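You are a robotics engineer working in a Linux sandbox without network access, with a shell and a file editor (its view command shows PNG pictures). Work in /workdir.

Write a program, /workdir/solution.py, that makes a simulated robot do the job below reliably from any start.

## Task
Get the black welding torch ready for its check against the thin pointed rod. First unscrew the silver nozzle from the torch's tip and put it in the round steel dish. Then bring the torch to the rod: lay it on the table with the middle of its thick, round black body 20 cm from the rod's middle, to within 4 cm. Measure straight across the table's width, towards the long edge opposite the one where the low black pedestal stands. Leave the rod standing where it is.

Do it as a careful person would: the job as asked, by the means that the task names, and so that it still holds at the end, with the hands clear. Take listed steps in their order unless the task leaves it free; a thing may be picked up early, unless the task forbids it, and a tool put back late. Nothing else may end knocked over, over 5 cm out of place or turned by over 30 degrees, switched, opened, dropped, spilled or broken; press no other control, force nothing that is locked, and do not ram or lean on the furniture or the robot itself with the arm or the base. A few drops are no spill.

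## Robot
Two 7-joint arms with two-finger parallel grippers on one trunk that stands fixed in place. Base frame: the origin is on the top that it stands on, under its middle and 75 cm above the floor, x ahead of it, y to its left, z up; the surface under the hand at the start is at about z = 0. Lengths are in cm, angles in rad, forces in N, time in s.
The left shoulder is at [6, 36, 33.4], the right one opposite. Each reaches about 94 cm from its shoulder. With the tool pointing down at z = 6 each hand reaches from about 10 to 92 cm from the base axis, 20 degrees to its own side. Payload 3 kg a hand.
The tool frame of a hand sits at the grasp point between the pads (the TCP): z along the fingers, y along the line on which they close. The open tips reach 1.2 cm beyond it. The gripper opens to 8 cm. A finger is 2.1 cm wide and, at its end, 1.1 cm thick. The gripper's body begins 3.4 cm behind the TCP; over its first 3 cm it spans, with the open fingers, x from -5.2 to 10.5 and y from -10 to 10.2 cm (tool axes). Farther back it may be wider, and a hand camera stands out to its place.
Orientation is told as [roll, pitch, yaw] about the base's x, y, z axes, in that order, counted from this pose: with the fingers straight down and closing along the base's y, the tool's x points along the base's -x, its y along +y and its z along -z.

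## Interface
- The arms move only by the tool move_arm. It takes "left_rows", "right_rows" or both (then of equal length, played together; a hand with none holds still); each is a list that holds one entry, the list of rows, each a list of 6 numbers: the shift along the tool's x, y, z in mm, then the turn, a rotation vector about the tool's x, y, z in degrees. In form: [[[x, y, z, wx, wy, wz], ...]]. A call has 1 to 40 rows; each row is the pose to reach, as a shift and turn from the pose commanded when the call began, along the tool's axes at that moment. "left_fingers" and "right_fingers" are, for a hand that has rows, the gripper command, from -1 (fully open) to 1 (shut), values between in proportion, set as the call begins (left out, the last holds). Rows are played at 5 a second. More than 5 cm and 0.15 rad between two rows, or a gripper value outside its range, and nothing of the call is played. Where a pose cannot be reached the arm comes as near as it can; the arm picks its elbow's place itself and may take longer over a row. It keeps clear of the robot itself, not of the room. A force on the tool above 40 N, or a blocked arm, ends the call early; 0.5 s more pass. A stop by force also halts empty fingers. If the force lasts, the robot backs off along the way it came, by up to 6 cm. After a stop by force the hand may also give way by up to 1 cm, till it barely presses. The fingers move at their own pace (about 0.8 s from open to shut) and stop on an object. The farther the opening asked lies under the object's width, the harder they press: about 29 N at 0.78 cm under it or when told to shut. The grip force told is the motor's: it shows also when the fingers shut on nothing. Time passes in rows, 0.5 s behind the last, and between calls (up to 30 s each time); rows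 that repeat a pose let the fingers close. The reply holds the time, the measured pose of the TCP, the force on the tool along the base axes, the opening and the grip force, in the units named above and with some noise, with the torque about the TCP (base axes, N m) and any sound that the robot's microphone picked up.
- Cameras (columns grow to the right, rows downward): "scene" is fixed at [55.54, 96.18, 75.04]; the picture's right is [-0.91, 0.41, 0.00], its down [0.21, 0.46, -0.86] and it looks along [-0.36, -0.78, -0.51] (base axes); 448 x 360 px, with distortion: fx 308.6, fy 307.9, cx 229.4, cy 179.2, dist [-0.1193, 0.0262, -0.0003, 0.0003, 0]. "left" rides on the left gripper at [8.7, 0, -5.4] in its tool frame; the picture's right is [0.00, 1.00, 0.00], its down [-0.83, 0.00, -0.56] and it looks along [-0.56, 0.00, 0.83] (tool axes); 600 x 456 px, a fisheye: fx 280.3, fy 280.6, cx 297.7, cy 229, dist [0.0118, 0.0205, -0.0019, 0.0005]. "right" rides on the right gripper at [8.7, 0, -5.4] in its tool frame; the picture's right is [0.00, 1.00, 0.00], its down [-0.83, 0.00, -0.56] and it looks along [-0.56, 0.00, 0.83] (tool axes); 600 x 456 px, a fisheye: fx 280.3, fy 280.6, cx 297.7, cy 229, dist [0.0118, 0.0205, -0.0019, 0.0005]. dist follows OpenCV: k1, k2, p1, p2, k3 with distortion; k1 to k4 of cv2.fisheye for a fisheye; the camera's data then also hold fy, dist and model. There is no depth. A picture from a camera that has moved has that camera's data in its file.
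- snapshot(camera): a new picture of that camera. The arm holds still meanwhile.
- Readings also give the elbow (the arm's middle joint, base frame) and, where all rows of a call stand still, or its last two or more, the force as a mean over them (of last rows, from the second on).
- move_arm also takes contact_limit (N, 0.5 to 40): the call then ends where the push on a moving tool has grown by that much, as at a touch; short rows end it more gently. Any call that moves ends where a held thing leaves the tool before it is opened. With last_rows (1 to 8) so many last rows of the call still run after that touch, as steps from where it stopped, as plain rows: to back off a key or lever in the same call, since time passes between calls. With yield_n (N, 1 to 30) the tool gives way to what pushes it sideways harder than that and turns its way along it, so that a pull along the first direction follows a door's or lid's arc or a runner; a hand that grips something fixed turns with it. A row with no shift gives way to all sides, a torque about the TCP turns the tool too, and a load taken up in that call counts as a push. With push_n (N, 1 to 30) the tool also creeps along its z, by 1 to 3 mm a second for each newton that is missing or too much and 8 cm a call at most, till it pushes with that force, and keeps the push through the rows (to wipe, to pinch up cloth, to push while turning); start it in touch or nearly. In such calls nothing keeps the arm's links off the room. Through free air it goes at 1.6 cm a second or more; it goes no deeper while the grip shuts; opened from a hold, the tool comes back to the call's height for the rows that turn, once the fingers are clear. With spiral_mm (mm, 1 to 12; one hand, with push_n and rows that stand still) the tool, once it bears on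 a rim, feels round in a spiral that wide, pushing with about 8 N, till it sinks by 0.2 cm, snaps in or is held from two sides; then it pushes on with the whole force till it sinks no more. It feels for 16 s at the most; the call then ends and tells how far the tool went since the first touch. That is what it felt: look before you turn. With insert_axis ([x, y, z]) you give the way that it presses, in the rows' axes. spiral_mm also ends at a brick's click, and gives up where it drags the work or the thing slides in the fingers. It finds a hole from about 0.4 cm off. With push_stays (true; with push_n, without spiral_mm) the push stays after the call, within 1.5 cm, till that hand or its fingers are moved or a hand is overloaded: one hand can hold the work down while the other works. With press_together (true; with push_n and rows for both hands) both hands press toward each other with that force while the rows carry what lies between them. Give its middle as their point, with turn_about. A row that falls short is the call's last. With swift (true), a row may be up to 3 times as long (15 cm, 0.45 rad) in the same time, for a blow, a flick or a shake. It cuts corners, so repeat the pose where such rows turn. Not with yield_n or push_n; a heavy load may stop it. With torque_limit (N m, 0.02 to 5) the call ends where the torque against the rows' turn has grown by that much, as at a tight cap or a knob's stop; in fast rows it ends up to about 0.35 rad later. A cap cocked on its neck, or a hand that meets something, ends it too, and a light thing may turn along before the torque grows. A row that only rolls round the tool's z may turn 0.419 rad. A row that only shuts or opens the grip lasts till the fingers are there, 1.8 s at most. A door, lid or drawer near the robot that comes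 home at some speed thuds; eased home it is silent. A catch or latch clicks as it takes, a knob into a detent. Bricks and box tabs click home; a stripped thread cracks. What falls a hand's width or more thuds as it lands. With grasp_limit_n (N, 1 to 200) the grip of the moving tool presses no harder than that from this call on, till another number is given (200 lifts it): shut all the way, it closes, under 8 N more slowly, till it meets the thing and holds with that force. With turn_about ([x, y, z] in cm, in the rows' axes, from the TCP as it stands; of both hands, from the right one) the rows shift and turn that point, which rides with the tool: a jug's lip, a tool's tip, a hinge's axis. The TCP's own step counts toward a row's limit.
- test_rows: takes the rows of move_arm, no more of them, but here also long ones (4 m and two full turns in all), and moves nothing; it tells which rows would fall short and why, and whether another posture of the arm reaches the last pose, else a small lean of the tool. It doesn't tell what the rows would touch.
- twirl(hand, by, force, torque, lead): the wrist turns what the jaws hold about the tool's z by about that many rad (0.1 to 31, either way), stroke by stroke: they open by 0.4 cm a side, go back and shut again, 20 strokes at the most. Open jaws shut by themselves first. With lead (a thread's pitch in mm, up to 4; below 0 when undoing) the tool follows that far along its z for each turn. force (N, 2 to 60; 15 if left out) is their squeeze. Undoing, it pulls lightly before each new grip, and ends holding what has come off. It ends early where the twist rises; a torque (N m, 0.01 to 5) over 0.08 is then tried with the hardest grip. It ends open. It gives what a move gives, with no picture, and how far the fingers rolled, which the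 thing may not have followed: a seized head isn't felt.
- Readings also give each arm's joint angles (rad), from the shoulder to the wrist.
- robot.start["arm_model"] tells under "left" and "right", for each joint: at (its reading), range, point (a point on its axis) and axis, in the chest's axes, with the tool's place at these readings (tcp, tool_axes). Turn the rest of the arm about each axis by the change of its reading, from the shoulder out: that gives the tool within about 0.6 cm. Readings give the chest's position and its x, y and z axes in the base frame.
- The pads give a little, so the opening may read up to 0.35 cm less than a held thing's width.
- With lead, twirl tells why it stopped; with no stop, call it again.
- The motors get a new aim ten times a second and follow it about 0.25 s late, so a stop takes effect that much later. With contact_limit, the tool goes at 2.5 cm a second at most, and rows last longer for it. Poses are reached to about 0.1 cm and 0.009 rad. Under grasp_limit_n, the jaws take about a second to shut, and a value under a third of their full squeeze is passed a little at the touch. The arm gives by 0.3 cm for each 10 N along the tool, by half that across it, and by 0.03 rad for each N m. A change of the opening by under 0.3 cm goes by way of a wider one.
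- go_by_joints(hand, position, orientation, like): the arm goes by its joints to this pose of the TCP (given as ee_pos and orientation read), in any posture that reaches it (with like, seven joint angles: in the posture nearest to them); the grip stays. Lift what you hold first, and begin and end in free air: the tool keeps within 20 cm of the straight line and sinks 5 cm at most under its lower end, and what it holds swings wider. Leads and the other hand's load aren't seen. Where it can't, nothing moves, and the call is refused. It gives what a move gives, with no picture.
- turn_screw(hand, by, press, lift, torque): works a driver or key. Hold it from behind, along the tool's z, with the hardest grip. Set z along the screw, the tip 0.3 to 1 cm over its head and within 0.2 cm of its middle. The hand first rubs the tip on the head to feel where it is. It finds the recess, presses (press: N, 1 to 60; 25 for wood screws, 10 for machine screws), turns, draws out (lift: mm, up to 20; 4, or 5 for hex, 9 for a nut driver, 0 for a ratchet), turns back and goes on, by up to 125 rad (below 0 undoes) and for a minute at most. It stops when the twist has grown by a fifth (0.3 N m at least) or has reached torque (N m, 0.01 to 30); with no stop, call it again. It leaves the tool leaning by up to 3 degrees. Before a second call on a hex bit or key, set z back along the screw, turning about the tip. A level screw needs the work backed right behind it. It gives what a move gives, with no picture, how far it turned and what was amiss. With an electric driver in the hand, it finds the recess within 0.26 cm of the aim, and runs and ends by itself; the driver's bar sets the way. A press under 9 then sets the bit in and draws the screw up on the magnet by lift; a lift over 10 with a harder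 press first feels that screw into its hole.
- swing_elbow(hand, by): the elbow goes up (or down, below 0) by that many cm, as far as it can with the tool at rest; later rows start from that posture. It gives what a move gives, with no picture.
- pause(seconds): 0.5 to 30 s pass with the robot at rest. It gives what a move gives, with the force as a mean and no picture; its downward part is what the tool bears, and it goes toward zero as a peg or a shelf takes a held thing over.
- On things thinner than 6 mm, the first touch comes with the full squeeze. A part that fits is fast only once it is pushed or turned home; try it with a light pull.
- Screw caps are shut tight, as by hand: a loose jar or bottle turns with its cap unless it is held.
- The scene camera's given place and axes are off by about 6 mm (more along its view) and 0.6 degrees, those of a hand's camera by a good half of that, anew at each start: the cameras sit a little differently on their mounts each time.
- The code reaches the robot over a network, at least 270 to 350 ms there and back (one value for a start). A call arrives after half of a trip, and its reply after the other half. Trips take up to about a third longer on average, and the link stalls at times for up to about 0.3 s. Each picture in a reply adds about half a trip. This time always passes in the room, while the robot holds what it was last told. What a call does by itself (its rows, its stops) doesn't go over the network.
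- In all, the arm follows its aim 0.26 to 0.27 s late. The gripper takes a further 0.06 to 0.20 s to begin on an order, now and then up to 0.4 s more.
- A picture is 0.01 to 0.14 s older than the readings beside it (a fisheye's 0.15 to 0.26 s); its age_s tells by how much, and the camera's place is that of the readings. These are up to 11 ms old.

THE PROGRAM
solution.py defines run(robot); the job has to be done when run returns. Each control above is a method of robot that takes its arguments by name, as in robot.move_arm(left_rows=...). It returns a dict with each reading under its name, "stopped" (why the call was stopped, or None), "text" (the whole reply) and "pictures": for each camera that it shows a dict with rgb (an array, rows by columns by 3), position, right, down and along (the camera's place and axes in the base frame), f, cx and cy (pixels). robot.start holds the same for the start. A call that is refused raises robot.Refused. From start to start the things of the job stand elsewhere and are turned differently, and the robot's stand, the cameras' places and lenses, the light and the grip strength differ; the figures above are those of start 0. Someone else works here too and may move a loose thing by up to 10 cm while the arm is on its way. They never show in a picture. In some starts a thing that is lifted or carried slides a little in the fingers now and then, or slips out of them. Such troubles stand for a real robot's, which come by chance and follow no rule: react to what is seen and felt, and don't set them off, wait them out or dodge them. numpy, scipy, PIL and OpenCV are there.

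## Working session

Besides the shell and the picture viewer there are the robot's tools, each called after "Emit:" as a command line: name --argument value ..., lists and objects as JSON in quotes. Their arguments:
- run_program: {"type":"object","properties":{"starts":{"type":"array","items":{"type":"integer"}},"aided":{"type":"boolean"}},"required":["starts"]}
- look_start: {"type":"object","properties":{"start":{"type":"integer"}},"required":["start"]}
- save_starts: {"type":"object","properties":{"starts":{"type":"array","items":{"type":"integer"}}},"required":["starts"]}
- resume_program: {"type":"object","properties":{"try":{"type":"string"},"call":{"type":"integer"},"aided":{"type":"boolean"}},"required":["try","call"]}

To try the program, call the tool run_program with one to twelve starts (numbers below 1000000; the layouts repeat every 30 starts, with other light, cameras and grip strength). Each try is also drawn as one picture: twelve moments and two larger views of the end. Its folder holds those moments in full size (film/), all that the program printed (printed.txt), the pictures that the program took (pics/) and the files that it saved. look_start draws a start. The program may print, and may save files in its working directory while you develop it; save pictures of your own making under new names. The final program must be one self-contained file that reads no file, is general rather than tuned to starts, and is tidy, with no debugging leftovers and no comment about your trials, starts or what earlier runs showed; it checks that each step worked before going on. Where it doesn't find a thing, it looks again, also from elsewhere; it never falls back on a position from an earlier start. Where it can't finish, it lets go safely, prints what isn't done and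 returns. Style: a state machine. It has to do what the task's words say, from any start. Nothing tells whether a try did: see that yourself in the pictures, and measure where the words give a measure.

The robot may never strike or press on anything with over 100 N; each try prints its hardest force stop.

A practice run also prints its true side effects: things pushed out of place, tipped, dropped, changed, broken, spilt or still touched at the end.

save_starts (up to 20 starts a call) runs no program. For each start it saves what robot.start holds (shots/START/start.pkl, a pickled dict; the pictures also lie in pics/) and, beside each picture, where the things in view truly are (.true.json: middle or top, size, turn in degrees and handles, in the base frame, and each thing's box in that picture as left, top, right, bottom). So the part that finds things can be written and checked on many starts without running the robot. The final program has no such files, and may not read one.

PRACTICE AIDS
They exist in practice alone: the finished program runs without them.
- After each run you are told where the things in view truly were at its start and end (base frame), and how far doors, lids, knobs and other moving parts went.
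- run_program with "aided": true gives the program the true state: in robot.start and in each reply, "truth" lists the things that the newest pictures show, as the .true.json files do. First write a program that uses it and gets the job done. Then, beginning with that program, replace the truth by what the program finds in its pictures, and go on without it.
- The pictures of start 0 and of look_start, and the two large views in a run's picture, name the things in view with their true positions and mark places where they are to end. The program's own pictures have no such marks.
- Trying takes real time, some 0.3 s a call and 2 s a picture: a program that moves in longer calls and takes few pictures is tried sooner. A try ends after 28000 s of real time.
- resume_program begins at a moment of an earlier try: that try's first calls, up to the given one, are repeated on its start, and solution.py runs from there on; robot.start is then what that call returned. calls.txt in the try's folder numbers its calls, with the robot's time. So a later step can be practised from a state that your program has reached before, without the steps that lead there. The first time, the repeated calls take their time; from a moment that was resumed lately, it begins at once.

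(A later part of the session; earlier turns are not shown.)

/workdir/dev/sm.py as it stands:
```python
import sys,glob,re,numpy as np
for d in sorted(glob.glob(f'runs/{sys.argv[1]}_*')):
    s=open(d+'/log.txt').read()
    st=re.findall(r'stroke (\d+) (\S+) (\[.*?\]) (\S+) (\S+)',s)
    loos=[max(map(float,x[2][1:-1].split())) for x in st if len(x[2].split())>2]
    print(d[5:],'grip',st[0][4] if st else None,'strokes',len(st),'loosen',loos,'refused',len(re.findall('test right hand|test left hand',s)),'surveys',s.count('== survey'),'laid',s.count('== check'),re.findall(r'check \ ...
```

```bash
cd /workdir && grep -B14 -A3 -m1 "Trouble:" runs/070_start346/log.txt | cut -c1-150; for s in 349 350; do echo; grep -A24 "DROPPED BY" runs/070_start$s/log.txt | grep -v reach | cut -c1-150; done; echo;  grep -A60 "DROPPED BY" runs/070_start347/log.txt | grep -E "==|dish|nozzle" | cut -c1-150 | head -24
```

```text
    nozzle [ 53.78 -20.41  31.03] [ 0.68 -0.18  0.71] prior [ 52.88 -19.89  31.31] [ 0.64 -0.12  0.76] 0.81
      pull 2.8 [-0.06 -0.   -0.13] 1.88
== loosen call 35 t 94.6
      pull 2.4 [ 0.04 -0.01  0.09] 1.85
      stroke 0 0.0 [0.16 0.06 0.16 0.09 0.17] 5.3 28.9
      pull 0.3 [-0.17 -0.05 -0.16] 1.86
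      stroke 1 -0.15 [0.03] 5.0 29.0
      pull -1.3 [ 0.01 -0.03  0.33] 1.88
      stroke 2 0.0 [0.16 0.14 0.24 0.09 0.25] 2.5 29.4
      pull -3.7 [-0.25  0.02  0.09] 1.86
      stroke 3 0.15 [0.14] -0.6 29.6
      pull 6.2 [ 0.07 -0.02  0.39] 1.9
      stroke 4 0.0 [0.07 0.01 0.13 0.09 0.12] -1.2 29.1
      pull 0.3 [-0.12 -0.11 -0.2 ] 1.86
Trouble: the left hand does not feel the nozzle
== recover call 70 t 164.9
    back off left [2.4, 5.1, 29.8, 9.8]
    test every row is i h

   DROPPED BY TEST [ 39.74 -10.52  16.83]
Trouble: test drop
== recover call 146 t 342.3
    back off right [492.7, 286.8, 156.6, 352.8]
    test every row is i h
== survey call 150 t 353.3
      TRUE welding torch [35.8  5.5  4.6] -20.0 82
    no way [0.73 0.73 0.74] [1.11 1.11 1.33] [-0.2  -0.13 -0.13]
      fit [41.8  6.   0. ] 0.89 0.19
      fit [56.77 11.91  0.  ] 0.65 0.24
      fit [36.   -3.59  4.9   1.93  1.76  1.42  0.  ] 0.58 0.15
== take_torch call 158 t 364.4
    no way [0.88 0.88 0.88] [-1.05 -1.05 -1.05] [-1.05 -1.05 -1.05]
Trouble: the right arm finds no free way
== recover call 160 t 375.2
== survey call 161 t 377.6
      fit [41.8  6.   0. ] 0.89 0.2

   DROPPED BY TEST [21.9  13.52 14.09]
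Trouble: test drop
== recover call 131 t 310.0
    back off right [0.0, 0.0, 0.0, 0.0]
    test every row is i h
== survey call 135 t 320.8
    no way [0.73 0.73 0.73] [7.05 7.05 7.05] [-3.88 -3.88 -3.88]
      TRUE welding torch [21.7 25.4  5.4] -44.0 73
      fit [39.   2.4  0. ] 0.9 0.18
      fit [44.35 37.08  0.  ] 0.74 0.19
      fit [19.68 16.37  4.9   1.58  1.76  1.42  0.  ] 0.42 0.25
== take_torch call 143 t 330.8
    no way [-0.23 -0.23 -0.22] [-4.36 -4.3  -4.14] [-4.36 -4.3  -4.14]
Trouble: the right arm finds no free way
== recover call 145 t 341.9
== survey call 146 t 344.2
      fit [39.   2.8  0. ] 0.91 0.24

== recover call 114 t 269.3
== survey call 120 t 288.5
      TRUE gas nozzle [47.7 14.4  2.4] 8.0 90
      in dish [47.81 14.01  2.4   1.65] 0.87 3
== fetch_nozzle call 129 t 303.9
      in dish [47.81 14.71  2.4   1.8 ] 0.74 2
    at nozzle [-0.15 -0.08  0.4 ] [-2.  -2.5  1.3]
== place_nozzle call 139 t 333.0
      TRUE gas nozzle [45.5 11.7 23. ] 0.0 90
    dish [45.77 12.35  0.  ] [45.51 12.06  0.  ]
      TRUE gas nozzle [48.6 12.1 10.5] 0.0 90
    dish [45.54 12.22  0.  ] [45.77 12.35  0.  ]
    in dish [ 0.16 -0.06 -0.06] [-0.6  0.   0.6]
      TRUE gas nozzle [49.2 12.   2.4] 0.0 90
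      in dish [49.47 11.85  2.4   1.5 ] 0.76 2
== survey call 151 t 352.1
== take_torch call 160 t 366.6
== lay_torch call 168 t 392.6
```

```bash
cd /workdir && python3 dev/sm.py 070 | cut -c1-130; python3 dev/sm.py 069 | cut -c1-100; grep -h "  nozzle \[" runs/0{68,69,70}*/log.txt | cut -c1-110; grep -B14 -m1 "== loosen" runs/070_start346/log.txt | cut -c1-120;  grep -h "TRUE welding torch" runs/070_start346/log.txt | head -8
```

```text
070_start344 grip 43.0 strokes 13 loosen [0.32, 0.01] refused 0 surveys 3 laid 1 ['0.75'] ['test drop']
070_start345 grip 23.5 strokes 16 loosen [0.3, 0.01] refused 1 surveys 3 laid 1 ['1.62'] ['test drop', 'the left hand does not fee
070_start346 grip 28.9 strokes 18 loosen [0.17, 0.25, 0.13, 0.29, 0.05] refused 0 surveys 4 laid 1 ['0.22'] ['the left hand does n
070_start347 grip 27.4 strokes 13 loosen [0.39, 0.0] refused 0 surveys 3 laid 1 ['1.71'] ['test drop']
070_start348 grip 29.1 strokes 13 loosen [0.38, 0.01] refused 0 surveys 4 laid 1 ['2.53'] ['test drop', 'the left arm was stopped:
070_start349 grip 27.7 strokes 15 loosen [0.35, 0.01] refused 0 surveys 5 laid 0 [] ['test drop', 'the right arm finds no free way
070_start350 grip 23.8 strokes 13 loosen [0.28, 0.01] refused 0 surveys 5 laid 0 [] ['test drop', 'the right arm finds no free way
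069_start11 grip 37.3 strokes 14 loosen [0.3, 0.0] refused 0 surveys 2 laid 1 ['0.05'] []
069_start203 grip 25.3 strokes 14 loosen [0.4, 0.03] refused 0 surveys 3 laid 1 ['0.23'] ["the right
069_start335 grip 44.0 strokes 13 loosen [0.4, 0.03] refused 2 surveys 2 laid 1 ['2.9'] []
069_start8 grip 23.0 strokes 13 loosen [0.35, 0.03] refused 0 surveys 2 laid 1 ['0.44'] []
    nozzle [ 53.35 -19.81  31.12] [ 0.66 -0.12  0.74] prior [ 52.89 -19.87  31.31] [ 0.64 -0.11  0.76] 0.81
    nozzle [ 53.46 -20.33  31.05] [ 0.68 -0.15  0.72] prior [ 52.86 -19.83  31.31] [ 0.64 -0.11  0.76] 0.78
    nozzle [ 53.05 -20.33  31.15] [ 0.66 -0.15  0.74] prior [ 52.84 -20.08  31.31] [ 0.64 -0.15  0.76] 0.77
    nozzle [ 53.23 -19.74  31.11] [ 0.67 -0.12  0.74] prior [ 52.89 -19.88  31.31] [ 0.64 -0.11  0.76] 0.79
    nozzle [ 53.21 -19.79  31.22] [ 0.65 -0.1   0.75] prior [ 52.89 -19.84  31.31] [ 0.64 -0.11  0.76] 0.79
    nozzle [ 53.39 -19.97  31.04] [ 0.67 -0.11  0.74] prior [ 52.91 -19.76  31.31] [ 0.64 -0.1   0.76] 0.81
    nozzle [ 53.15 -19.84  31.08] [ 0.66 -0.11  0.74] prior [ 52.88 -19.89  31.31] [ 0.64 -0.12  0.76] 0.78
    nozzle [ 53.   -19.8   31.02] [ 0.66 -0.12  0.74] prior [ 52.89 -19.81  31.31] [ 0.64 -0.11  0.76] 0.77
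    nozzle [ 52.98 -19.81  31.07] [ 0.66 -0.11  0.74] prior [ 52.88 -19.96  31.31] [ 0.64 -0.13  0.76] 0.74
    nozzle [ 53.46 -20.05  31.06] [ 0.67 -0.15  0.73] prior [ 52.89 -19.94  31.31] [ 0.64 -0.13  0.76] 0.81
    nozzle [ 53.16 -20.14  31.08] [ 0.66 -0.14  0.74] prior [ 52.9  -20.    31.31] [ 0.64 -0.13  0.76] 0.75
    nozzle [ 53.24 -20.44  31.05] [ 0.67 -0.15  0.73] prior [ 52.82 -19.96  31.31] [ 0.64 -0.13  0.76] 0.77
    nozzle [ 52.98 -19.81  30.98] [ 0.66 -0.13  0.74] prior [ 52.91 -19.89  31.31] [ 0.64 -0.12  0.76] 0.77
    nozzle [ 53.11 -20.28  31.06] [ 0.66 -0.13  0.74] prior [ 52.86 -20.01  31.31] [ 0.64 -0.14  0.76] 0.78
    nozzle [ 53.17 -19.82  31.06] [ 0.66 -0.12  0.74] prior [ 52.91 -19.87  31.31] [ 0.64 -0.12  0.76] 0.79
    nozzle [ 53.44 -19.69  31.11] [ 0.67 -0.1   0.74] prior [ 52.89 -19.87  31.31] [ 0.64 -0.11  0.76] 0.81
    nozzle [ 52.72 -21.57  31.1 ] [ 0.61 -0.31  0.72] prior [ 52.87 -19.63  31.31] [ 0.65 -0.09  0.76] 0.79
    nozzle [ 53.49 -20.13  31.11] [ 0.67 -0.12  0.73] prior [ 52.91 -19.83  31.31] [ 0.64 -0.11  0.76] 0.8
    nozzle [ 53.34 -21.29  31.29] [ 0.66 -0.26  0.71] prior [ 52.87 -19.94  31.31] [ 0.64 -0.13  0.76] 0.58
    nozzle [ 53.78 -20.41  31.03] [ 0.68 -0.18  0.71] prior [ 52.88 -19.89  31.31] [ 0.64 -0.12  0.76] 0.81
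    nozzle [ 53.35 -20.22  31.22] [ 0.68 -0.08  0.73] prior [ 52.89 -19.8   31.31] [ 0.64 -0.11  0.76] 0.77
    nozzle [ 53.28 -20.61  30.98] [ 0.65 -0.19  0.73] prior [ 52.82 -20.09  31.31] [ 0.63 -0.15  0.76] 0.61
    nozzle [ 53.06 -20.5   31.11] [ 0.65 -0.18  0.74] prior [ 52.81 -20.34  31.31] [ 0.63 -0.16  0.76] 0.82
    nozzle [ 52.96 -20.13  31.11] [ 0.65 -0.13  0.75] prior [ 52.88 -19.95  31.31] [ 0.64 -0.12  0.76] 0.78
    nozzle [ 53.17 -19.98  31.05] [ 0.67 -0.17  0.73] prior [ 52.77 -19.96  31.31] [ 0.64 -0.13  0.76] 0.79
    nozzle [ 53.68 -20.07  31.01] [ 0.68 -0.14  0.72] prior [ 52.91 -19.85  31.31] [ 0.64 -0.12  0.76] 0.81
    lifted [ -0.3   0.8 -12.9] [-0.04 -0.64 -0.05] 3.61
    carried [ -1.   -0.6 -11.5] [-0.01  0.15  0.01] 3.61
    stop 21 move_arm stopped in row 22 (right hand): the force on the tool changed by as much as was asked; the
    touched [0.09 0.01 0.56] [ -1.3  -0.1 -12.9] 3.61
      bear [ -1.3  -0.1 -12.9] [ 48.09 -19.01  13.81]
      bear [-1.   3.1 -1.4] [ 48.01 -18.94  13.77]
      bear [-2.2  4.6  2. ] [ 48.05 -18.87  13.74]
      bear [-2.5  4.6  5.1] [ 48.05 -18.83  13.73]
== meet_nozzle call 24 t 73.5
    reach left 0 margin 0.43 room 4.5 [-0.33 -0.04  0.09  1.97  0.27  2.04 -0.44] [-0.04  0.71  0.37  1.71  1.43  1.6   
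      TRUE welding torch [ 51.6 -19.   14.9] -7.0 44
      TRUE gas nozzle [ 53.7 -20.4  31.1] -7.0 44
    nozzle [ 53.78 -20.41  31.03] [ 0.68 -0.18  0.71] prior [ 52.88 -19.89  31.31] [ 0.64 -0.12  0.76] 0.81
      pull 2.8 [-0.06 -0.   -0.13] 1.88
== loosen call 35 t 94.6
      TRUE welding torch [ 51.9 -31.4   3.9] -19.0 92
      TRUE welding torch [ 51.6 -19.   14.9] -7.0 44
      TRUE welding torch [ 51.3 -20.4  14.9] -16.0 42
      TRUE welding torch [26.7 -2.2  3.8] -64.0 92
```

```bash
cd /workdir && wc -l src/*.py && cat src/a_base.py src/b_body.py
```

```text
  130 src/a_base.py
   88 src/b_body.py
  343 src/c_see.py
  306 src/d_move.py
  447 src/e_job.py
 1314 total
"""Unscrew the welding torch's nozzle, put it in the dish and lay the torch down by the rod.

Lengths are in cm, angles in rad, forces in N, all in the base frame unless said otherwise.
A pose is a pair (position, rotation matrix).
"""
import re
from contextlib import suppress

import cv2
import numpy as np
from scipy.spatial.transform import Rotation

X, Y, Z = np.eye(3)
FLAT = np.array([1.0, 1.0, 0.0])
HANDS = ("left", "right")
OTHER = {"left": "right", "right": "left"}
TOOL_DOWN = np.diag([-1.0, 1.0, -1.0])

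# The things of the job. The torch's frame sits in the nut at the root of its neck,
# with z along the neck (away from the body) and x towards the side that the neck bends to.
TABLE_HALF_WIDTH, TABLE_HALF_LENGTH = 38.0, 58.0
ROD_HEIGHT, GOAL_DISTANCE = 13.7, 20.0
DISH_RADIUS, DISH_RIM, DISH_FLOOR_RADIUS, DISH_FLOOR = 7.4, 4.2, 6.3, 1.4
NUT_WIDTH, NOZZLE_WIDTH, NOZZLE_LENGTH = 3.63, 1.9, 5.2
BODY_MIDDLE, BODY_RADIUS = np.array([0.0, 0.0, -6.4]), 4.9
FLANGE_DEPTH = 13.05
BEND = np.array([0.0, 0.0, 12.5])
NOZZLE_AXIS = np.array([np.sin(0.71), 0.0, np.cos(0.71)])
NOZZLE_MIDDLE = BEND + 7.6 * NOZZLE_AXIS
LYING_TILT, LYING_ROLL = 1.76, 1.42


class Trouble(Exception):
    """A step did not work."""


class NoWay(Trouble):
    """No free way was found, and nothing has moved."""


# ---------------------------------------------------------------- geometry

def unit(v):
    v = np.asarray(v, float)
    return v / np.linalg.norm(v, axis=-1, keepdims=True)


def turn(vector):
    return Rotation.from_rotvec(vector).as_matrix()


def turn_between(a, b):
    """The rotation vector, in a's axes, that takes the axes a to the axes b."""
    return Rotation.from_matrix(a.T @ b).as_rotvec()


def axes(z, x):
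    """The axes with this z, and x as near to the given one as can be."""
    z = unit(z)
    x = unit(x - z * np.dot(x, z))
    return np.column_stack([x, np.cross(z, x), z])


def level(angle):
    return np.stack([np.cos(angle), np.sin(angle), np.zeros_like(angle)], -1)


def bearing(v):
    return np.arctan2(v[1], v[0])


def compose(a, b):
    return a[0] + a[1] @ b[0], a[1] @ b[1]


def inverse(pose):
    return -pose[1].T @ pose[0], pose[1].T


def shifted(pose, shift):
    return pose[0] + shift, pose[1]


def steps(poses, length, angle):
    """The poses along a path, after its first, no farther apart than length and angle."""
    out = []
    for (p, a), (q, b) in zip(poses, poses[1:]):
        w = turn_between(a, b)
        n = max(1, int(np.ceil(max(np.linalg.norm(q - p) / length, np.linalg.norm(w) / angle))))
        out += [(p + (q - p) * k / n, a @ turn(w * k / n)) for k in range(1, n + 1)]
    return out


def torch_at(stance):
    """The torch's pose from a stance.

    A stance holds the body's x, y and z, the neck's heading and its tilt from upright, the roll of the bend
    as the torch is taken up, and the lean by which hand and torch are then rolled on together.
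    """
    angles = np.stack([stance[..., 3], stance[..., 4], stance[..., 5] + stance[..., 6] + np.pi], -1)
    rotation = Rotation.from_euler("ZYZ", angles.reshape(-1, 3)).as_matrix().reshape(*stance.shape[:-1], 3, 3)
    return stance[..., :3] - rotation @ BODY_MIDDLE, rotation


def stance_of(x=0.0, y=0.0, z=0.0, heading=0.0, tilt=0.0, roll=0.0, lean=0.0):
    return np.stack(np.broadcast_arrays(x, y, z, heading, tilt, roll, lean), -1).astype(float)


def lying(x, y, heading, roll):
    """The stance of the torch as it lies on the table."""
    return stance_of(x, y, BODY_RADIUS, heading, LYING_TILT, roll)


def standing(x, y, heading, roll):
    """The stance of the torch as it stands on its flange."""
    return stance_of(x, y, FLANGE_DEPTH + BODY_MIDDLE[2], heading, 0.0, roll)


def is_standing(stance):
    return stance[4] < LYING_TILT / 2


def climb(score, start, step):
    """The parameters near start with the best score; score rates a whole array of parameter rows."""
    best, rng = np.array(start, float), np.random.default_rng(0)
    for scale in (1, 1, 0.6, 0.4, 0.25, 0.15):
        trials = best + np.vstack([np.zeros(len(best)), rng.normal(size=(250, len(best)))]) * np.multiply(step, scale)
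        scores = score(trials)
        best = trials[np.argsort(scores)[-4:]].mean(0)
    return best, scores.max()


# ---------------------------------------------------------------- the robot's shape

# Spheres (x, y, z, radius) round the hand with its camera and wrist, in the tool frame, and round the torch.
HAND_SHAPE = np.array([[0, y, -6.8, 3.6] for y in (-6.8, -3.4, 0, 3.4, 6.8)] + [
    [-2.5, 0, -6.5, 3], [8, 0, -6, 3.2], [0, 3.2, -1.3, 2.5], [0, -3.2, -1.3, 2.5],
    [0, 0, -14, 5.5], [0, 0, -21, 6], [0, 0, -28, 6]])
TORCH_SHAPE = np.array([[0, 0, -10.6, 5.2], [*BODY_MIDDLE, BODY_RADIUS]] + [[0, 0, z, 1.2] for z in (3, 5.4, 7.8, 10.2)]
                       + [[*(BEND + d * NOZZLE_AXIS), 1.2] for d in (0, 2.4, 4.8, 7.2, 9.4)])
# Capsules (end, end, radius) round the trunk: the leaning mast with its foot and plate, and the arms' columns and feet.
LEFT_FOOT = np.array([6.0, 36.0, 0.0])
TRUNK = [((0, 0, 0), (0, 0, 3.5), 4.9), ((-1, 0, 10), (-25, 0, 120), 1.8), ((-9.5, 0, 10), (-9.5, 0, 11), 2.9)] + [
    part for side in (1, -1) for part in (((6, 1.5 * side, 9.3), (-9, 1.5 * side, 9.3), 1.8),
                                          ((6, 36 * side, 0), (6, 36 * side, 33), 7.2),
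                                          ((3, 36 * side, 2), (-3, 36 * side, 2), 7.5),
                                          ((6.5, 28.3 * side, 0), (-6, 31 * side, 0), 2.7),
                                          ((6.5, 28.6 * side, 0), (6, 31 * side, 15), 2.2))]
# The robot keeps its hand and wrist about this far from the axes of the other arm.
SHY_SHAPE = np.array([[0, -6.8, -6.8, 15], [0, 6.8, -6.8, 15], [0, 0, -21, 23]])
TIGHTEST_ELBOW = 2.88


def put(pose, shape):
    """A shape's spheres at one pose or at many."""
    centres = pose[0][..., None, :] + shape[:, :3] @ np.swapaxes(pose[1], -1, -2)
    return np.concatenate([centres, np.broadcast_to(shape[:, 3:], centres[..., :1].shape)], -1)


def gaps(spheres, capsules):
    """For each sphere, the room between it and the nearest capsule."""
    room = np.full(spheres.shape[:-1], np.inf)
    for a, b, radius in capsules:
        offset, along = spheres[..., :3] - a, np.subtract(b, a)
        offset -= np.clip(offset @ along / (along @ along + 1e-9), 0, 1)[..., None] * along
        room = np.minimum(room, np.sqrt(np.einsum("...i,...i", offset, offset)) - radius)
    return room - spheres[..., 3]


def as_capsules(spheres):
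    return [(s[:3], s[:3], s[3]) for s in spheres]


class Chain:
    """An arm's kinematics, for many postures at once."""

    def __init__(self, model, chest):
        self.home, self.limits = np.array(model["at"]), np.array(model["range"])
        self.limits[3, 1] = min(self.limits[3, 1], TIGHTEST_ELBOW)
        self.points, self.hinges = np.array(model["point"]) + chest, unit(model["axis"])
        self.tool = np.array(model["tcp"]) + chest, Rotation.from_matrix(np.array(model["tool_axes"]).T).as_matrix()

    def forward(self, q):
        rotation, shift, points, hinges = np.tile(np.eye(3), (len(q), 1, 1)), np.zeros((len(q), 3)), [], []
        for j, (point, hinge) in enumerate(zip(self.points, self.hinges)):
            points.append(rotation @ point + shift)
            hinges.append(rotation @ hinge)
            joint = turn(np.outer(q[:, j] - self.home[j], hinge))
            shift = shift + np.einsum("nij,nj->ni", rotation, point - joint @ point)
            rotation = rotation @ joint
        return rotation @ self.tool[0] + shift, rotation @ self.tool[1], np.stack(points, 1), np.stack(hinges, 1)

    def solve(self, pose, q, rounds=30):
        """Postures near q that reach the pose, and how far each is from a joint's limit (below 0: it falls short)."""
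        low, high = self.limits.T
        for k in range(rounds):
            position, rotation, points, hinges = self.forward(q)
            error = np.hstack([(pose[0] - position) / 30,
                               Rotation.from_matrix(pose[1] @ rotation.transpose(0, 2, 1)).as_rotvec()])
            jacobian_t = np.concatenate([np.cross(hinges, (position[:, None] - points) / 30), hinges], 2)
            jacobian = jacobian_t.transpose(0, 2, 1)
            relief = -0.3 * ((2 * q - low - high) / (high - low)) ** 5 * (k < rounds - 2)
            wanted = error[..., None] - jacobian @ relief[..., None]
            move = (jacobian_t @ np.linalg.solve(jacobian @ jacobian_t + 0.002 * np.eye(6), wanted))[..., 0] + relief
            q = np.clip(q + move * np.minimum(1, 0.4 / (abs(move).max(1, keepdims=True) + 1e-9)), low, high)
        miss = np.linalg.norm(error, axis=1)
        return q, np.where(miss < 0.01, np.minimum(q - low, high - q).min(1), -miss)

    def shape(self, q):
        """Spheres round the arm and its hand, for each posture."""
        position, rotation, points, _ = self.forward(q)
        links = [points[:, a] + (points[:, b] - points[:, a]) * t for a, b in ((1, 2), (3, 4)) for t in np.linspace(0, 1, 6)]
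        links = np.dstack([np.stack(links, 1), np.full((len(q), len(links)), 6.8)])
        return np.hstack([links, put((position, rotation), HAND_SHAPE)])

    def room(self, q, capsules):
        """The room between the capsules and the forearm with its hand, for each posture."""
        return gaps(self.shape(q)[:, 6:], capsules).min(1)
```

```bash
cd /workdir && cat src/e_job.py
```

```text
# ---------------------------------------------------------------- the job

WORK_SPOT, WORK_HEADING = np.array([48.0, -19.0, 0.0]), 1.5
STROKE, STROKE_LEAD, MOST_STROKES = np.radians(60), 0.035, 18
GOOD_ENOUGH = 3.3
MOST_STEPS, MOST_TROUBLES = 120, 12
# Where the left camera goes and looks for a survey; the right one mirrors it. One pair of lookouts for each try.
LOOKOUTS = [(((30, 20, 46), (48, 14, 0)), ((52, 26, 52), (54, 22, 0))),
            (((36, 16, 50), (16, 8, 0)), ((56, 24, 46), (38, 12, 0))),
            (((34, 34, 44), (40, 30, 0)), ((58, 18, 54), (44, 16, 0)))]
PARKING = (40, 44, 48), (34, 14, 0)
# What is known of the nozzle: it is let go unseen, dropped unseen, or seen lying astray, before it is in the dish or lost.
ON_TORCH, IN_HAND, LET_GO, DROPPED, ASTRAY, IN_DISH, LOST = range(7)


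class Job:
    """The job as a state machine: each state is a method that returns the next one, or raises Trouble."""

    def __init__(self, robot):
        self.arms, self.failures = Arms(robot), (Trouble, robot.Refused)
        self.table = self.rod = self.dish = self.torch = self.nozzle = self.stroke_start = None
        self.nozzle_is, self.guesses = ON_TORCH, iter([ON_TORCH])
        self.strokes, self.torch_laid, self.times_laid = 0, False, 0

    def run(self):
        state, troubles = self.survey, 0
        for _ in range(MOST_STEPS):
            try:
                state = state()
            except self.failures as trouble:
                print(f"Trouble: {trouble}")
                state, troubles = self.recover, troubles + 1
            if state is None or troubles == MOST_TROUBLES:
                break
        if state is not None:
            self.give_up()
        if self.nozzle_is != IN_DISH:
            print("Not done: the nozzle is not seen in the dish.")
        if not self.torch_laid or self.miss() > 4:
            print("Not done: the torch does not lie at its place by the rod.")

    # ------------------------------------------------------------ what is known

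    def things(self):
        """Capsules round the rod and the dish, as far as they are known."""
        rod = [] if self.rod is None else [(self.rod, self.rod + Z * ROD_HEIGHT, 2.0)]
        return rod + ([] if self.dish is None else [(self.dish + p, self.dish + p, 4.0) for p in
                                                    level(np.arange(8) * np.pi / 4) * (DISH_RADIUS - 3) + Z])

    def round_nozzle(self, radius):
        """A capsule round the nozzle, if it lies astray."""
        return [(self.nozzle[0], self.nozzle[0], radius)] if self.nozzle_is == ASTRAY else []

    def torch_shape(self):
        return [] if self.torch is None else as_capsules(put(torch_at(self.torch), TORCH_SHAPE))

    def goal(self):
        return self.rod + GOAL_DISTANCE * self.table.across

    def miss(self):
        """How far the middle of the torch's body lies from its goal."""
        return np.linalg.norm(self.torch[:2] - self.goal()[:2])

    def free_spot(self, near, radius, capsules):
        """The place on the table, as near to the given one as can be, with this much room round it."""
        spots = clear_spots(self.table.points(1.0), radius, self.things() + TRUNK + capsules)
        spots = spots[self.table.inside(spots) > radius]
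        return spots[np.linalg.norm(spots - near, axis=1).argmin()]

    # ------------------------------------------------------------ looking

    def face(self, hand, lookout):
        """Take the hand's camera to a lookout or above it, turned as the arm can best; with no way there it stays."""
        eye, target = np.multiply(lookout, [1, 1 if hand == "left" else -1, 1])
        choices = [(angle, rise) for angle in np.linspace(-2.4, 2.4, 7) for rise in (0, 8)]
        paths = [[self.arms.aim(hand, eye + Z * rise, target, level(angle))] for angle, rise in choices]
        if min(np.linalg.norm(pose[0] - self.arms.pose(hand)[0]) for pose, in paths) > 1:
            with suppress(NoWay):
                self.arms.reach(hand, paths, self.things() + self.torch_shape(),
                                costs=[0.2 * abs(angle) + rise / 20 for angle, rise in choices])

    def overview(self, hands, lookouts):
        views = []
        for lookout in lookouts:
            for hand in hands:
                self.face(hand, lookout)
                views.append(self.arms.look(hand))
        return views + [self.arms.look("scene")]

    def seek_nozzle(self, views):
        """Look for the loose nozzle in the dish and on the table; tells whether it is seen."""
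        spots = clear_spots(self.table.points(0.7) + Z, 1, TRUNK + self.torch_shape() + [(self.dish, self.dish, DISH_RADIUS - 1)])
        on_table, in_dish = find_nozzle(views, spots[self.table.inside(spots) > 0.5]), find_nozzle_in_dish(views, self.dish)
        if in_dish and self.nozzle_is == LET_GO:
            self.nozzle_is = IN_DISH
        elif on_table or in_dish:
            self.nozzle, self.nozzle_is = on_table or in_dish, ASTRAY
        return bool(on_table or in_dish)

    def sight_torch(self, stances):
        """Look at the torch with the right camera, and take the best fit round these stances."""
        views = [self.arms.look("right", masked=["right"])]
        stance, score = max((fit_torch(views, stance + stance_of(*level(stance[3]) * shift), (0.6, 0.3, 0.15))
                             for stance in stances for shift in (-2.4, 0, 2.4)), key=lambda fit: fit[1])
        DBG('sight', stance, score, 'moved', stance[:4] - stances[0][:4])
        if score < 0.37:
            raise Trouble("the torch is not where it should be")
        if is_standing(stance):
            stance[3] = stances[0][3]  # its bend is out of this camera's sight
        self.torch = stance
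        return views

    def sight_dish(self, view, reach):
        """The dish's middle, so near to where it was seen."""
        dish = find_dish([view], grid(self.dish, reach, 0.3), 0.3)
        DBG('dish', dish, self.dish)
        if dish is None:
            raise Trouble("the dish is not where it was seen")
        return dish

    # ------------------------------------------------------------ handling

    def carry(self, goal, cost):
        """Carry the torch to a stance near the goal and lower it until it touches; tells how early it touched."""
        arms = self.arms
        way = CarryPlanner(arms, self.table, self.things() + self.round_nozzle(3), self.torch, cost).plan(goal)
        arms.move("right", hand_path(way[:2]), length=0.6)
        DBG('lifted', arms.read("right", "force"), arms.read("right", "moment") @ arms.pose("right")[1], arms.read("right", "gripper_width"))
        try:
            arms.move("right", hand_path(way[1:5]))
            DBG('carried', arms.read("right", "force"), arms.read("right", "moment") @ arms.pose("right")[1], arms.read("right", "gripper_width"))
            early = self.lower_torch(holding(way[-1]))
        except Trouble:
            self.turn_back(way)
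            raise
        self.torch = way[-1]
        return early

    def lower_torch(self, end):
        """Lower the torch until it touches; tells how far above its end pose the hand then is."""
        for limit in (7, 10):
            self.arms.probe("right", [shifted(end, Z), shifted(end, -2.5 * Z)], length=0.3, contact_limit=limit)
            early = self.arms.pose("right")[0][2] - end[0][2]
            DBG('touched', self.arms.pose("right")[0] - end[0], self.arms.read("right", "force"), self.arms.read("right", "gripper_width"))
            if not self.arms.grips("right"):
                raise Trouble("the torch has slipped out of the hand")
            if early < 2:
                return early
        raise Trouble("the torch does not get down to the table")

    def turn_back(self, way):
        """After a broken-off carry, take the torch back over its start, or note where it fell."""
        stances = sample(way[1:], int(leg_lengths(way).sum() / 1.8), 1)
        misses = np.array(self.arms.rows("right", [holding(stance) for stance in stances]))
        reached = np.linalg.norm(misses * np.repeat([1, 18], 3), axis=1).argmin()
        if self.arms.grips("right"):
            self.arms.move("right", [holding(stance) for stance in (*stances[:reached][::-1], way[1])])
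        else:
            x, y, _, heading, _, roll, _ = stances[reached]
            self.torch = (standing if is_standing(stances[reached]) else lying)(x, y, heading, roll)

    def feel_nozzle(self, angle, cocking=0.0):
        """Shut the left hand on the nozzle at this angle about it."""
        arms = self.arms
        middle, rotation = crosswise(self.nozzle, angle)
        arms.grip("left", 4.2)
        arms.move("left", [(middle, rotation @ turn(Z * cocking))], angle=0.14)
        arms.grip("left", 0)
        if not arms.holds("left", NOZZLE_WIDTH):
            if self.strokes and arms.read("left", "gripper_width") < NOZZLE_WIDTH:
                self.nozzle_is = DROPPED
            raise Trouble("the left hand does not feel the nozzle")
        if not cocking:
            self.centre_on_nozzle()

    def centre_on_nozzle(self):
        """The nozzle lies to the side to which it pulls the shut hand."""
        sideways = self.arms.pose("left")[1][:, 1]
        pull = self.arms.read("left", "force") @ sideways
        DBG('  pull %.1f' % pull, self.arms.read("left", "moment") @ self.arms.pose("left")[1], self.arms.read("left", "gripper_width"))
        self.nozzle = self.nozzle[0] + sideways * np.clip(pull / 22, -0.4, 0.4), self.nozzle[1]

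    def stroke(self, parts, rows, cocking=0.0):
        """Take the nozzle and turn it open by one stroke, in parts of so many rows; tells the greatest torque felt."""
        arms, torques = self.arms, []
        self.feel_nozzle(self.stroke_start, cocking)
        step = self.nozzle[1] @ arms.pose("left")[1] * STROKE / parts / rows
        for _ in range(parts):
            if arms.play("left", [[0, 0, 0, *step * (k + 1)] for k in range(rows)], swift=bool(cocking)):
                raise Trouble("the left hand was stopped in a stroke")
            torques.append(-arms.read("left", "moment") @ self.nozzle[1])
        DBG('  stroke', self.strokes, cocking, np.array(torques), arms.read("right", "force")[2], arms.read("left", "grip_force"))
        self.strokes += 1
        if not cocking:
            self.centre_on_nozzle()
            if self.strokes > 7 and self.follows_pull():
                self.nozzle_is = IN_HAND
        return max(torques)

    def follows_pull(self):
        """Whether the nozzle in the left hand follows a pull along its axis with next to no force."""
        for _ in range(5):
            self.arms.play("left", [[0.3, 0, 0, 0, 0, 0]] * 3)
            DBG('  drawn', self.arms.read("left", "force") @ self.nozzle[1])
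            if self.arms.read("left", "force") @ self.nozzle[1] < -2.5:
                return False
        return self.arms.holds("left", NOZZLE_WIDTH)

    def mind_nozzle(self):
        if not self.arms.holds("left", NOZZLE_WIDTH):
            raise Trouble("the nozzle is not in the hand")

    def let_go(self, hand):
        """Lower a load that hangs in the hand onto the table, open the hand and draw it away."""
        arms = self.arms
        if arms.grips(hand) and hand == "right" and arms.read(hand, "force")[2] < -6:
            position, rotation = arms.pose(hand)
            arms.probe(hand, [(position * FLAT + 2 * Z, rotation)], length=0.4, contact_limit=7)
            arms.bear_down(hand, -1)
        if arms.read(hand, "grip_force") > 5:
            arms.grip(hand, min(8, arms.read(hand, "gripper_width") + 2.4))
        arms.back_off(hand, self.things() + self.torch_shape())

    # ------------------------------------------------------------ states

    def survey(self):
        """Find the table and the things of the job, from one pair of lookouts after the other."""
        held, all_seen = self.arms.grips("right"), False
        for lookouts in LOOKOUTS:
            views = self.overview(["left"] if held else HANDS, lookouts)
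            self.table = self.table or find_table(views)
            if self.table is None:
                continue
            spots = self.table.points(0.7)
            found = find_rod(views, self.table.points(0.4)), find_dish(views, spots, 0.7), self.torch if held else find_torch(views, spots)
            if any(thing is None for thing in found):
                continue
            (self.rod, self.dish, self.torch), all_seen = found, True
            if self.nozzle_is not in (LET_GO, DROPPED, ASTRAY) or self.seek_nozzle(views):
                return self.go_on
        if not all_seen:
            raise Trouble("the things of the job are not all to be seen")
        self.nozzle_is = next(self.guesses, LOST) if self.nozzle_is == DROPPED else LOST
        return self.go_on

    def go_on(self):
        """Choose the step that is due."""
        held = self.arms.grips("right")
        if self.nozzle_is == IN_HAND:
            return self.place_nozzle
        if self.nozzle_is == ASTRAY and (held or gaps(put(torch_at(self.torch), TORCH_SHAPE), self.round_nozzle(11)).min() > 0):
            return self.fetch_nozzle
        if self.nozzle_is in (ON_TORCH, ASTRAY):
            return self.stand_torch if held else self.take_torch
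        if self.torch_laid and (self.miss() < GOOD_ENOUGH or self.miss() < 4 and self.times_laid > 1 or self.times_laid > 3):
            return None
        return self.lay_torch if held else self.take_torch

    def take_torch(self):
        """Take the torch by its nut with the right hand: from above if it lies, from either side if it stands."""
        arms, (x, y, _, heading, _, roll, _) = self.arms, self.torch
        upright = is_standing(self.torch)
        choices = [self.torch] + [standing(x, y, heading + 2 * roll, -roll)] * int(upright)
        paths = [[holding(stance, *away) for away in ((20, 7), (9, 0), (0, 0))] for stance in choices]
        self.face("left", PARKING)
        arms.grip("right", 8)
        index = arms.reach("right", paths, self.things(), self.torch_shape(),
                           [0.2 - 0.2 * np.cos(stance[3] - WORK_HEADING) for stance in choices])
        self.sight_torch([choices[index]] if upright else [lying(x, y, heading, side * roll) for side in (1, -1)])
        arms.move("right", [holding(self.torch, 9)])
        self.sight_torch([self.torch])
        self.torch_laid = False
        arms.probe("right", [holding(self.torch, 6), holding(self.torch)], length=0.5, opening=6.5, contact_limit=8)
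        DBG('at nut', arms.pose("right")[0] - holding(self.torch)[0], arms.read("right", "force"))
        if np.linalg.norm(arms.pose("right")[0] - holding(self.torch)[0]) > 1:
            raise Trouble("the right hand does not get round the torch's nut")
        arms.grip("right", 0)
        DBG('shut', arms.read("right", "force") @ arms.pose("right")[1], arms.read("right", "gripper_width"), arms.read("right", "grip_force"))
        if not arms.holds("right", NUT_WIDTH):
            raise Trouble("the right hand missed the torch's nut")
        return self.go_on

    def stand_torch(self):
        """Stand the torch on its flange between the arms, and hold it down."""
        goal = standing(*self.free_spot(WORK_SPOT, 9, self.round_nozzle(13))[:2], WORK_HEADING, self.torch[5])
        early = self.carry(goal, lambda ends: 0.3 * np.linalg.norm((ends - goal)[:, :2], axis=1) + 20 * (1 - np.cos(ends[:, 3] - goal[3])))
        self.arms.bear_down("right", 5)
        if abs(early) > 1 or not self.arms.holds("right", NUT_WIDTH):
            raise Trouble("the torch has slid in the hand")
        return self.meet_nozzle if self.nozzle_is == ON_TORCH else self.survey

    def meet_nozzle(self):
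        """Look at the nozzle from two sides with the left camera, and bring the left hand round it."""
        arms, torch = self.arms, torch_at(self.torch)
        nozzle = torch[0] + torch[1] @ NOZZLE_MIDDLE, torch[1] @ NOZZLE_AXIS
        starts = np.radians([-105, 45, -90, 30, -120, 60, -75, 15])
        paths = [[crosswise(nozzle, start + STROKE * turned, back, out) for turned, back, out in
                  ((0, 20, 0), (0, 10, 0), (1, 10, 0), (1, 0, 0), (0, 0, 0), (0.5, 0, 8), (0.2, 12, 6))] for start in starts]
        arms.grip("left", 8)
        index = arms.reach("left", paths, self.things(), self.torch_shape())
        self.stroke_start, views = starts[index], []
        for pose in paths[index][1:3]:
            arms.move("left", [pose])
            views.append(arms.look("left", masked=["left"]))
        torch, score = fit_nozzle(views, torch)
        self.nozzle = torch[0] + torch[1] @ (NOZZLE_MIDDLE + 0.2 * NOZZLE_AXIS), torch[1] @ NOZZLE_AXIS
        DBG('nozzle', self.nozzle[0], self.nozzle[1], 'prior', nozzle[0], nozzle[1], score)
        if score < 0.4:
            raise Trouble("the torch's tip is not seen where it should be")
        arms.move("left", [crosswise(self.nozzle, self.stroke_start + STROKE, 4)])
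        arms.move("left", [crosswise(self.nozzle, self.stroke_start + STROKE)], length=0.5, contact_limit=6)
        self.feel_nozzle(self.stroke_start + STROKE)
        return self.loosen

    def loosen(self):
        """Crack the nozzle's thread by slow strokes and by quick ones with the pads set askew, until it turns lightly."""
        for cocking in (-0.15, 0.15, -0.2, -0.1, 0.2, -0.15):
            if self.stroke(5, 3) < 0.09 or self.nozzle_is == IN_HAND:
                return self.unscrew
            self.stroke(1, 3, cocking)
        raise Trouble("the nozzle does not come loose")

    def unscrew(self):
        """Turn the nozzle stroke by stroke until it follows a light pull, and draw it off."""
        for _ in range(MOST_STROKES):
            if self.nozzle_is == IN_HAND:
                self.arms.move("left", [crosswise(self.nozzle, self.stroke_start + STROKE / 2, out=8)], length=0.5, contact_limit=8)
                self.arms.move("left", [crosswise(self.nozzle, self.stroke_start + STROKE / 5, back=12, out=6)])
                return self.place_nozzle
            self.stroke(1, 8)
            self.nozzle = self.nozzle[0] + STROKE_LEAD * self.nozzle[1], self.nozzle[1]
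        raise Trouble("the nozzle does not come off")

    def place_nozzle(self):
        """Lay the nozzle on the free part of the dish's floor."""
        arms = self.arms
        self.mind_nozzle()
        arms.reach("left", [[from_above(self.dish, axis, 24)] for axis in level(np.arange(8) * np.pi / 4)],
                   self.things() + self.torch_shape())
        self.mind_nozzle()
        view = arms.look("left")
        self.dish = self.sight_dish(view, 14)
        choices = [(middle + Z * (3.5 + 0.9 * tilt), axis * side, tilt, copper) for middle, axis, copper in free_places(view, self.dish)
                   for side in (1, -1) for tilt in (0, 0.3, 0.55)]
        paths = [[from_above(point, axis, height, tilt) for height in (19, 12, 8, 4, 2, 0)] for point, axis, tilt, _ in choices]
        path = paths[arms.reach("left", paths, self.things()[:1] + self.torch_shape(),
                                costs=[0.3 * tilt + 5 * copper for _, _, tilt, copper in choices])]
        arms.move("left", path[1:3])
        if np.linalg.norm(self.sight_dish(arms.look("left"), 10) - self.dish) > 1.2:
            raise Trouble("the dish has been moved")
        arms.probe("left", path[3:], length=0.4, contact_limit=4)
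        DBG('in dish', arms.pose("left")[0] - path[-1][0], arms.read("left", "force"))
        self.mind_nozzle()
        if np.linalg.norm(arms.pose("left")[0] - path[-1][0]) > 1.5:
            raise Trouble("the nozzle does not get down into the dish")
        arms.grip("left", NOZZLE_WIDTH + 0.7)
        self.nozzle_is = LET_GO
        arms.move("left", path[4:2:-1], length=1)
        views = []
        for part in (path[2:0:-1], path[:1]):
            arms.move("left", part, opening=8)
            views.append(arms.look("left", masked=["left"]))
        if find_nozzle_in_dish(views, self.dish):
            self.nozzle_is = IN_DISH
        return self.survey

    def fetch_nozzle(self):
        """Pick up the stray nozzle from above with the left hand."""
        arms, (middle, axis) = self.arms, self.nozzle
        self.nozzle_is, in_dish = LET_GO, middle[2] > DISH_FLOOR
        obstacles = self.things()[:1 if in_dish else None] + self.torch_shape()
        choices = [(side, tilt) for side in (1, -1) for tilt in (0, 0.3, 0.55)]

        def path(side, tilt):
            return [from_above(middle + Z * (0.5 + 0.6 * tilt), axis * side, height, tilt) for height in (19, 12, 8, 4, 2, 0)]

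        if not arms.grips("right"):
            self.face("right", PARKING)
        arms.grip("left", 8)
        side, tilt = choices[arms.reach("left", [path(*choice) for choice in choices], obstacles, costs=[0.6 * tilt for _, tilt in choices])]
        views = [arms.look("left", masked=["left"])]
        arms.move("left", path(side, tilt)[1:3])
        views.append(arms.look("left", masked=["left"]))
        found = find_nozzle_in_dish(views, self.dish) if in_dish else find_nozzle(views, grid(middle, 3, 0.4).reshape(-1, 3) + Z)
        if found is None:
            raise Trouble("the nozzle is not where it was seen")
        middle, axis = found[0], found[1] * np.sign(found[1] @ axis)
        arms.move("left", path(side, tilt)[2:4], opening=NOZZLE_WIDTH + (1.2 if in_dish else 2.2))
        arms.probe("left", path(side, tilt)[4:], length=0.4, contact_limit=4)
        DBG('at nozzle', arms.pose("left")[0] - path(side, tilt)[-1][0], arms.read("left", "force"))
        arms.grip("left", 0)
        self.mind_nozzle()
        self.nozzle_is = IN_HAND
        arms.move("left", path(side, tilt)[4::-1], length=1.5)
        return self.place_nozzle

    def lay_torch(self):
        """Lay the torch down at its distance from the rod."""
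        arms, goal = self.arms, self.goal()
        self.face("left", PARKING)
        self.carry(lying(*goal[:2], 0, self.torch[5]), lambda ends: np.polyval([0.03, 0.3, 0], ((ends[:, :2] - goal[:2]) ** 2).sum(1)))
        arms.bear_down("right", -1)
        if not arms.grips("right"):
            raise Trouble("the torch has slipped out of the hand")
        arms.grip("right", 7)
        self.torch = lying(*self.torch[[0, 1, 3, 5]])
        self.torch_laid, self.times_laid = True, self.times_laid + 1
        arms.move("right", [shifted(arms.pose("right"), Z * 6)], length=1, contact_limit=8)
        arms.back_off("right", self.things() + self.torch_shape())
        return self.check

    def check(self):
        """Measure where the torch lies and where the rod stands now."""
        views = self.sight_torch([self.torch])
        rod = find_rod(views + [self.arms.look("left"), self.arms.look("scene")], self.table.points(0.4))
        DBG('check', self.torch, rod, self.miss())
        return self.go_on if rod is not None and np.linalg.norm(rod - self.rod) < 1 else self.survey

    def recover(self):
        """Free both hands, keeping only the loose nozzle, to look at everything anew."""
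        self.arms.wait(1.5)
        if self.nozzle_is == IN_HAND and self.arms.grips("left"):
            self.arms.back_off("left", self.things() + self.torch_shape())
        else:
            self.nozzle_is = DROPPED if self.nozzle_is == IN_HAND else self.nozzle_is
            self.let_go("left")
        self.face("left", PARKING)
        self.let_go("right")
        return self.survey

    def give_up(self):
        """Set down what the hands hold, and draw them away."""
        arms = self.arms
        with suppress(*self.failures):
            if self.nozzle_is == IN_HAND and arms.grips("left"):
                spot = self.free_spot(arms.pose("left")[0], 11, self.torch_shape()) + Z * 1.5
                paths = [[from_above(spot, axis, height) for height in (16, 8, 0)] for axis in level(np.arange(8) * np.pi / 4)]
                arms.probe("left", paths[arms.reach("left", paths, self.things() + self.torch_shape())], length=0.5, contact_limit=4)
        for hand in HANDS:
            with suppress(*self.failures):
                self.let_go(hand)


def run(robot):
    Job(robot).run()
```

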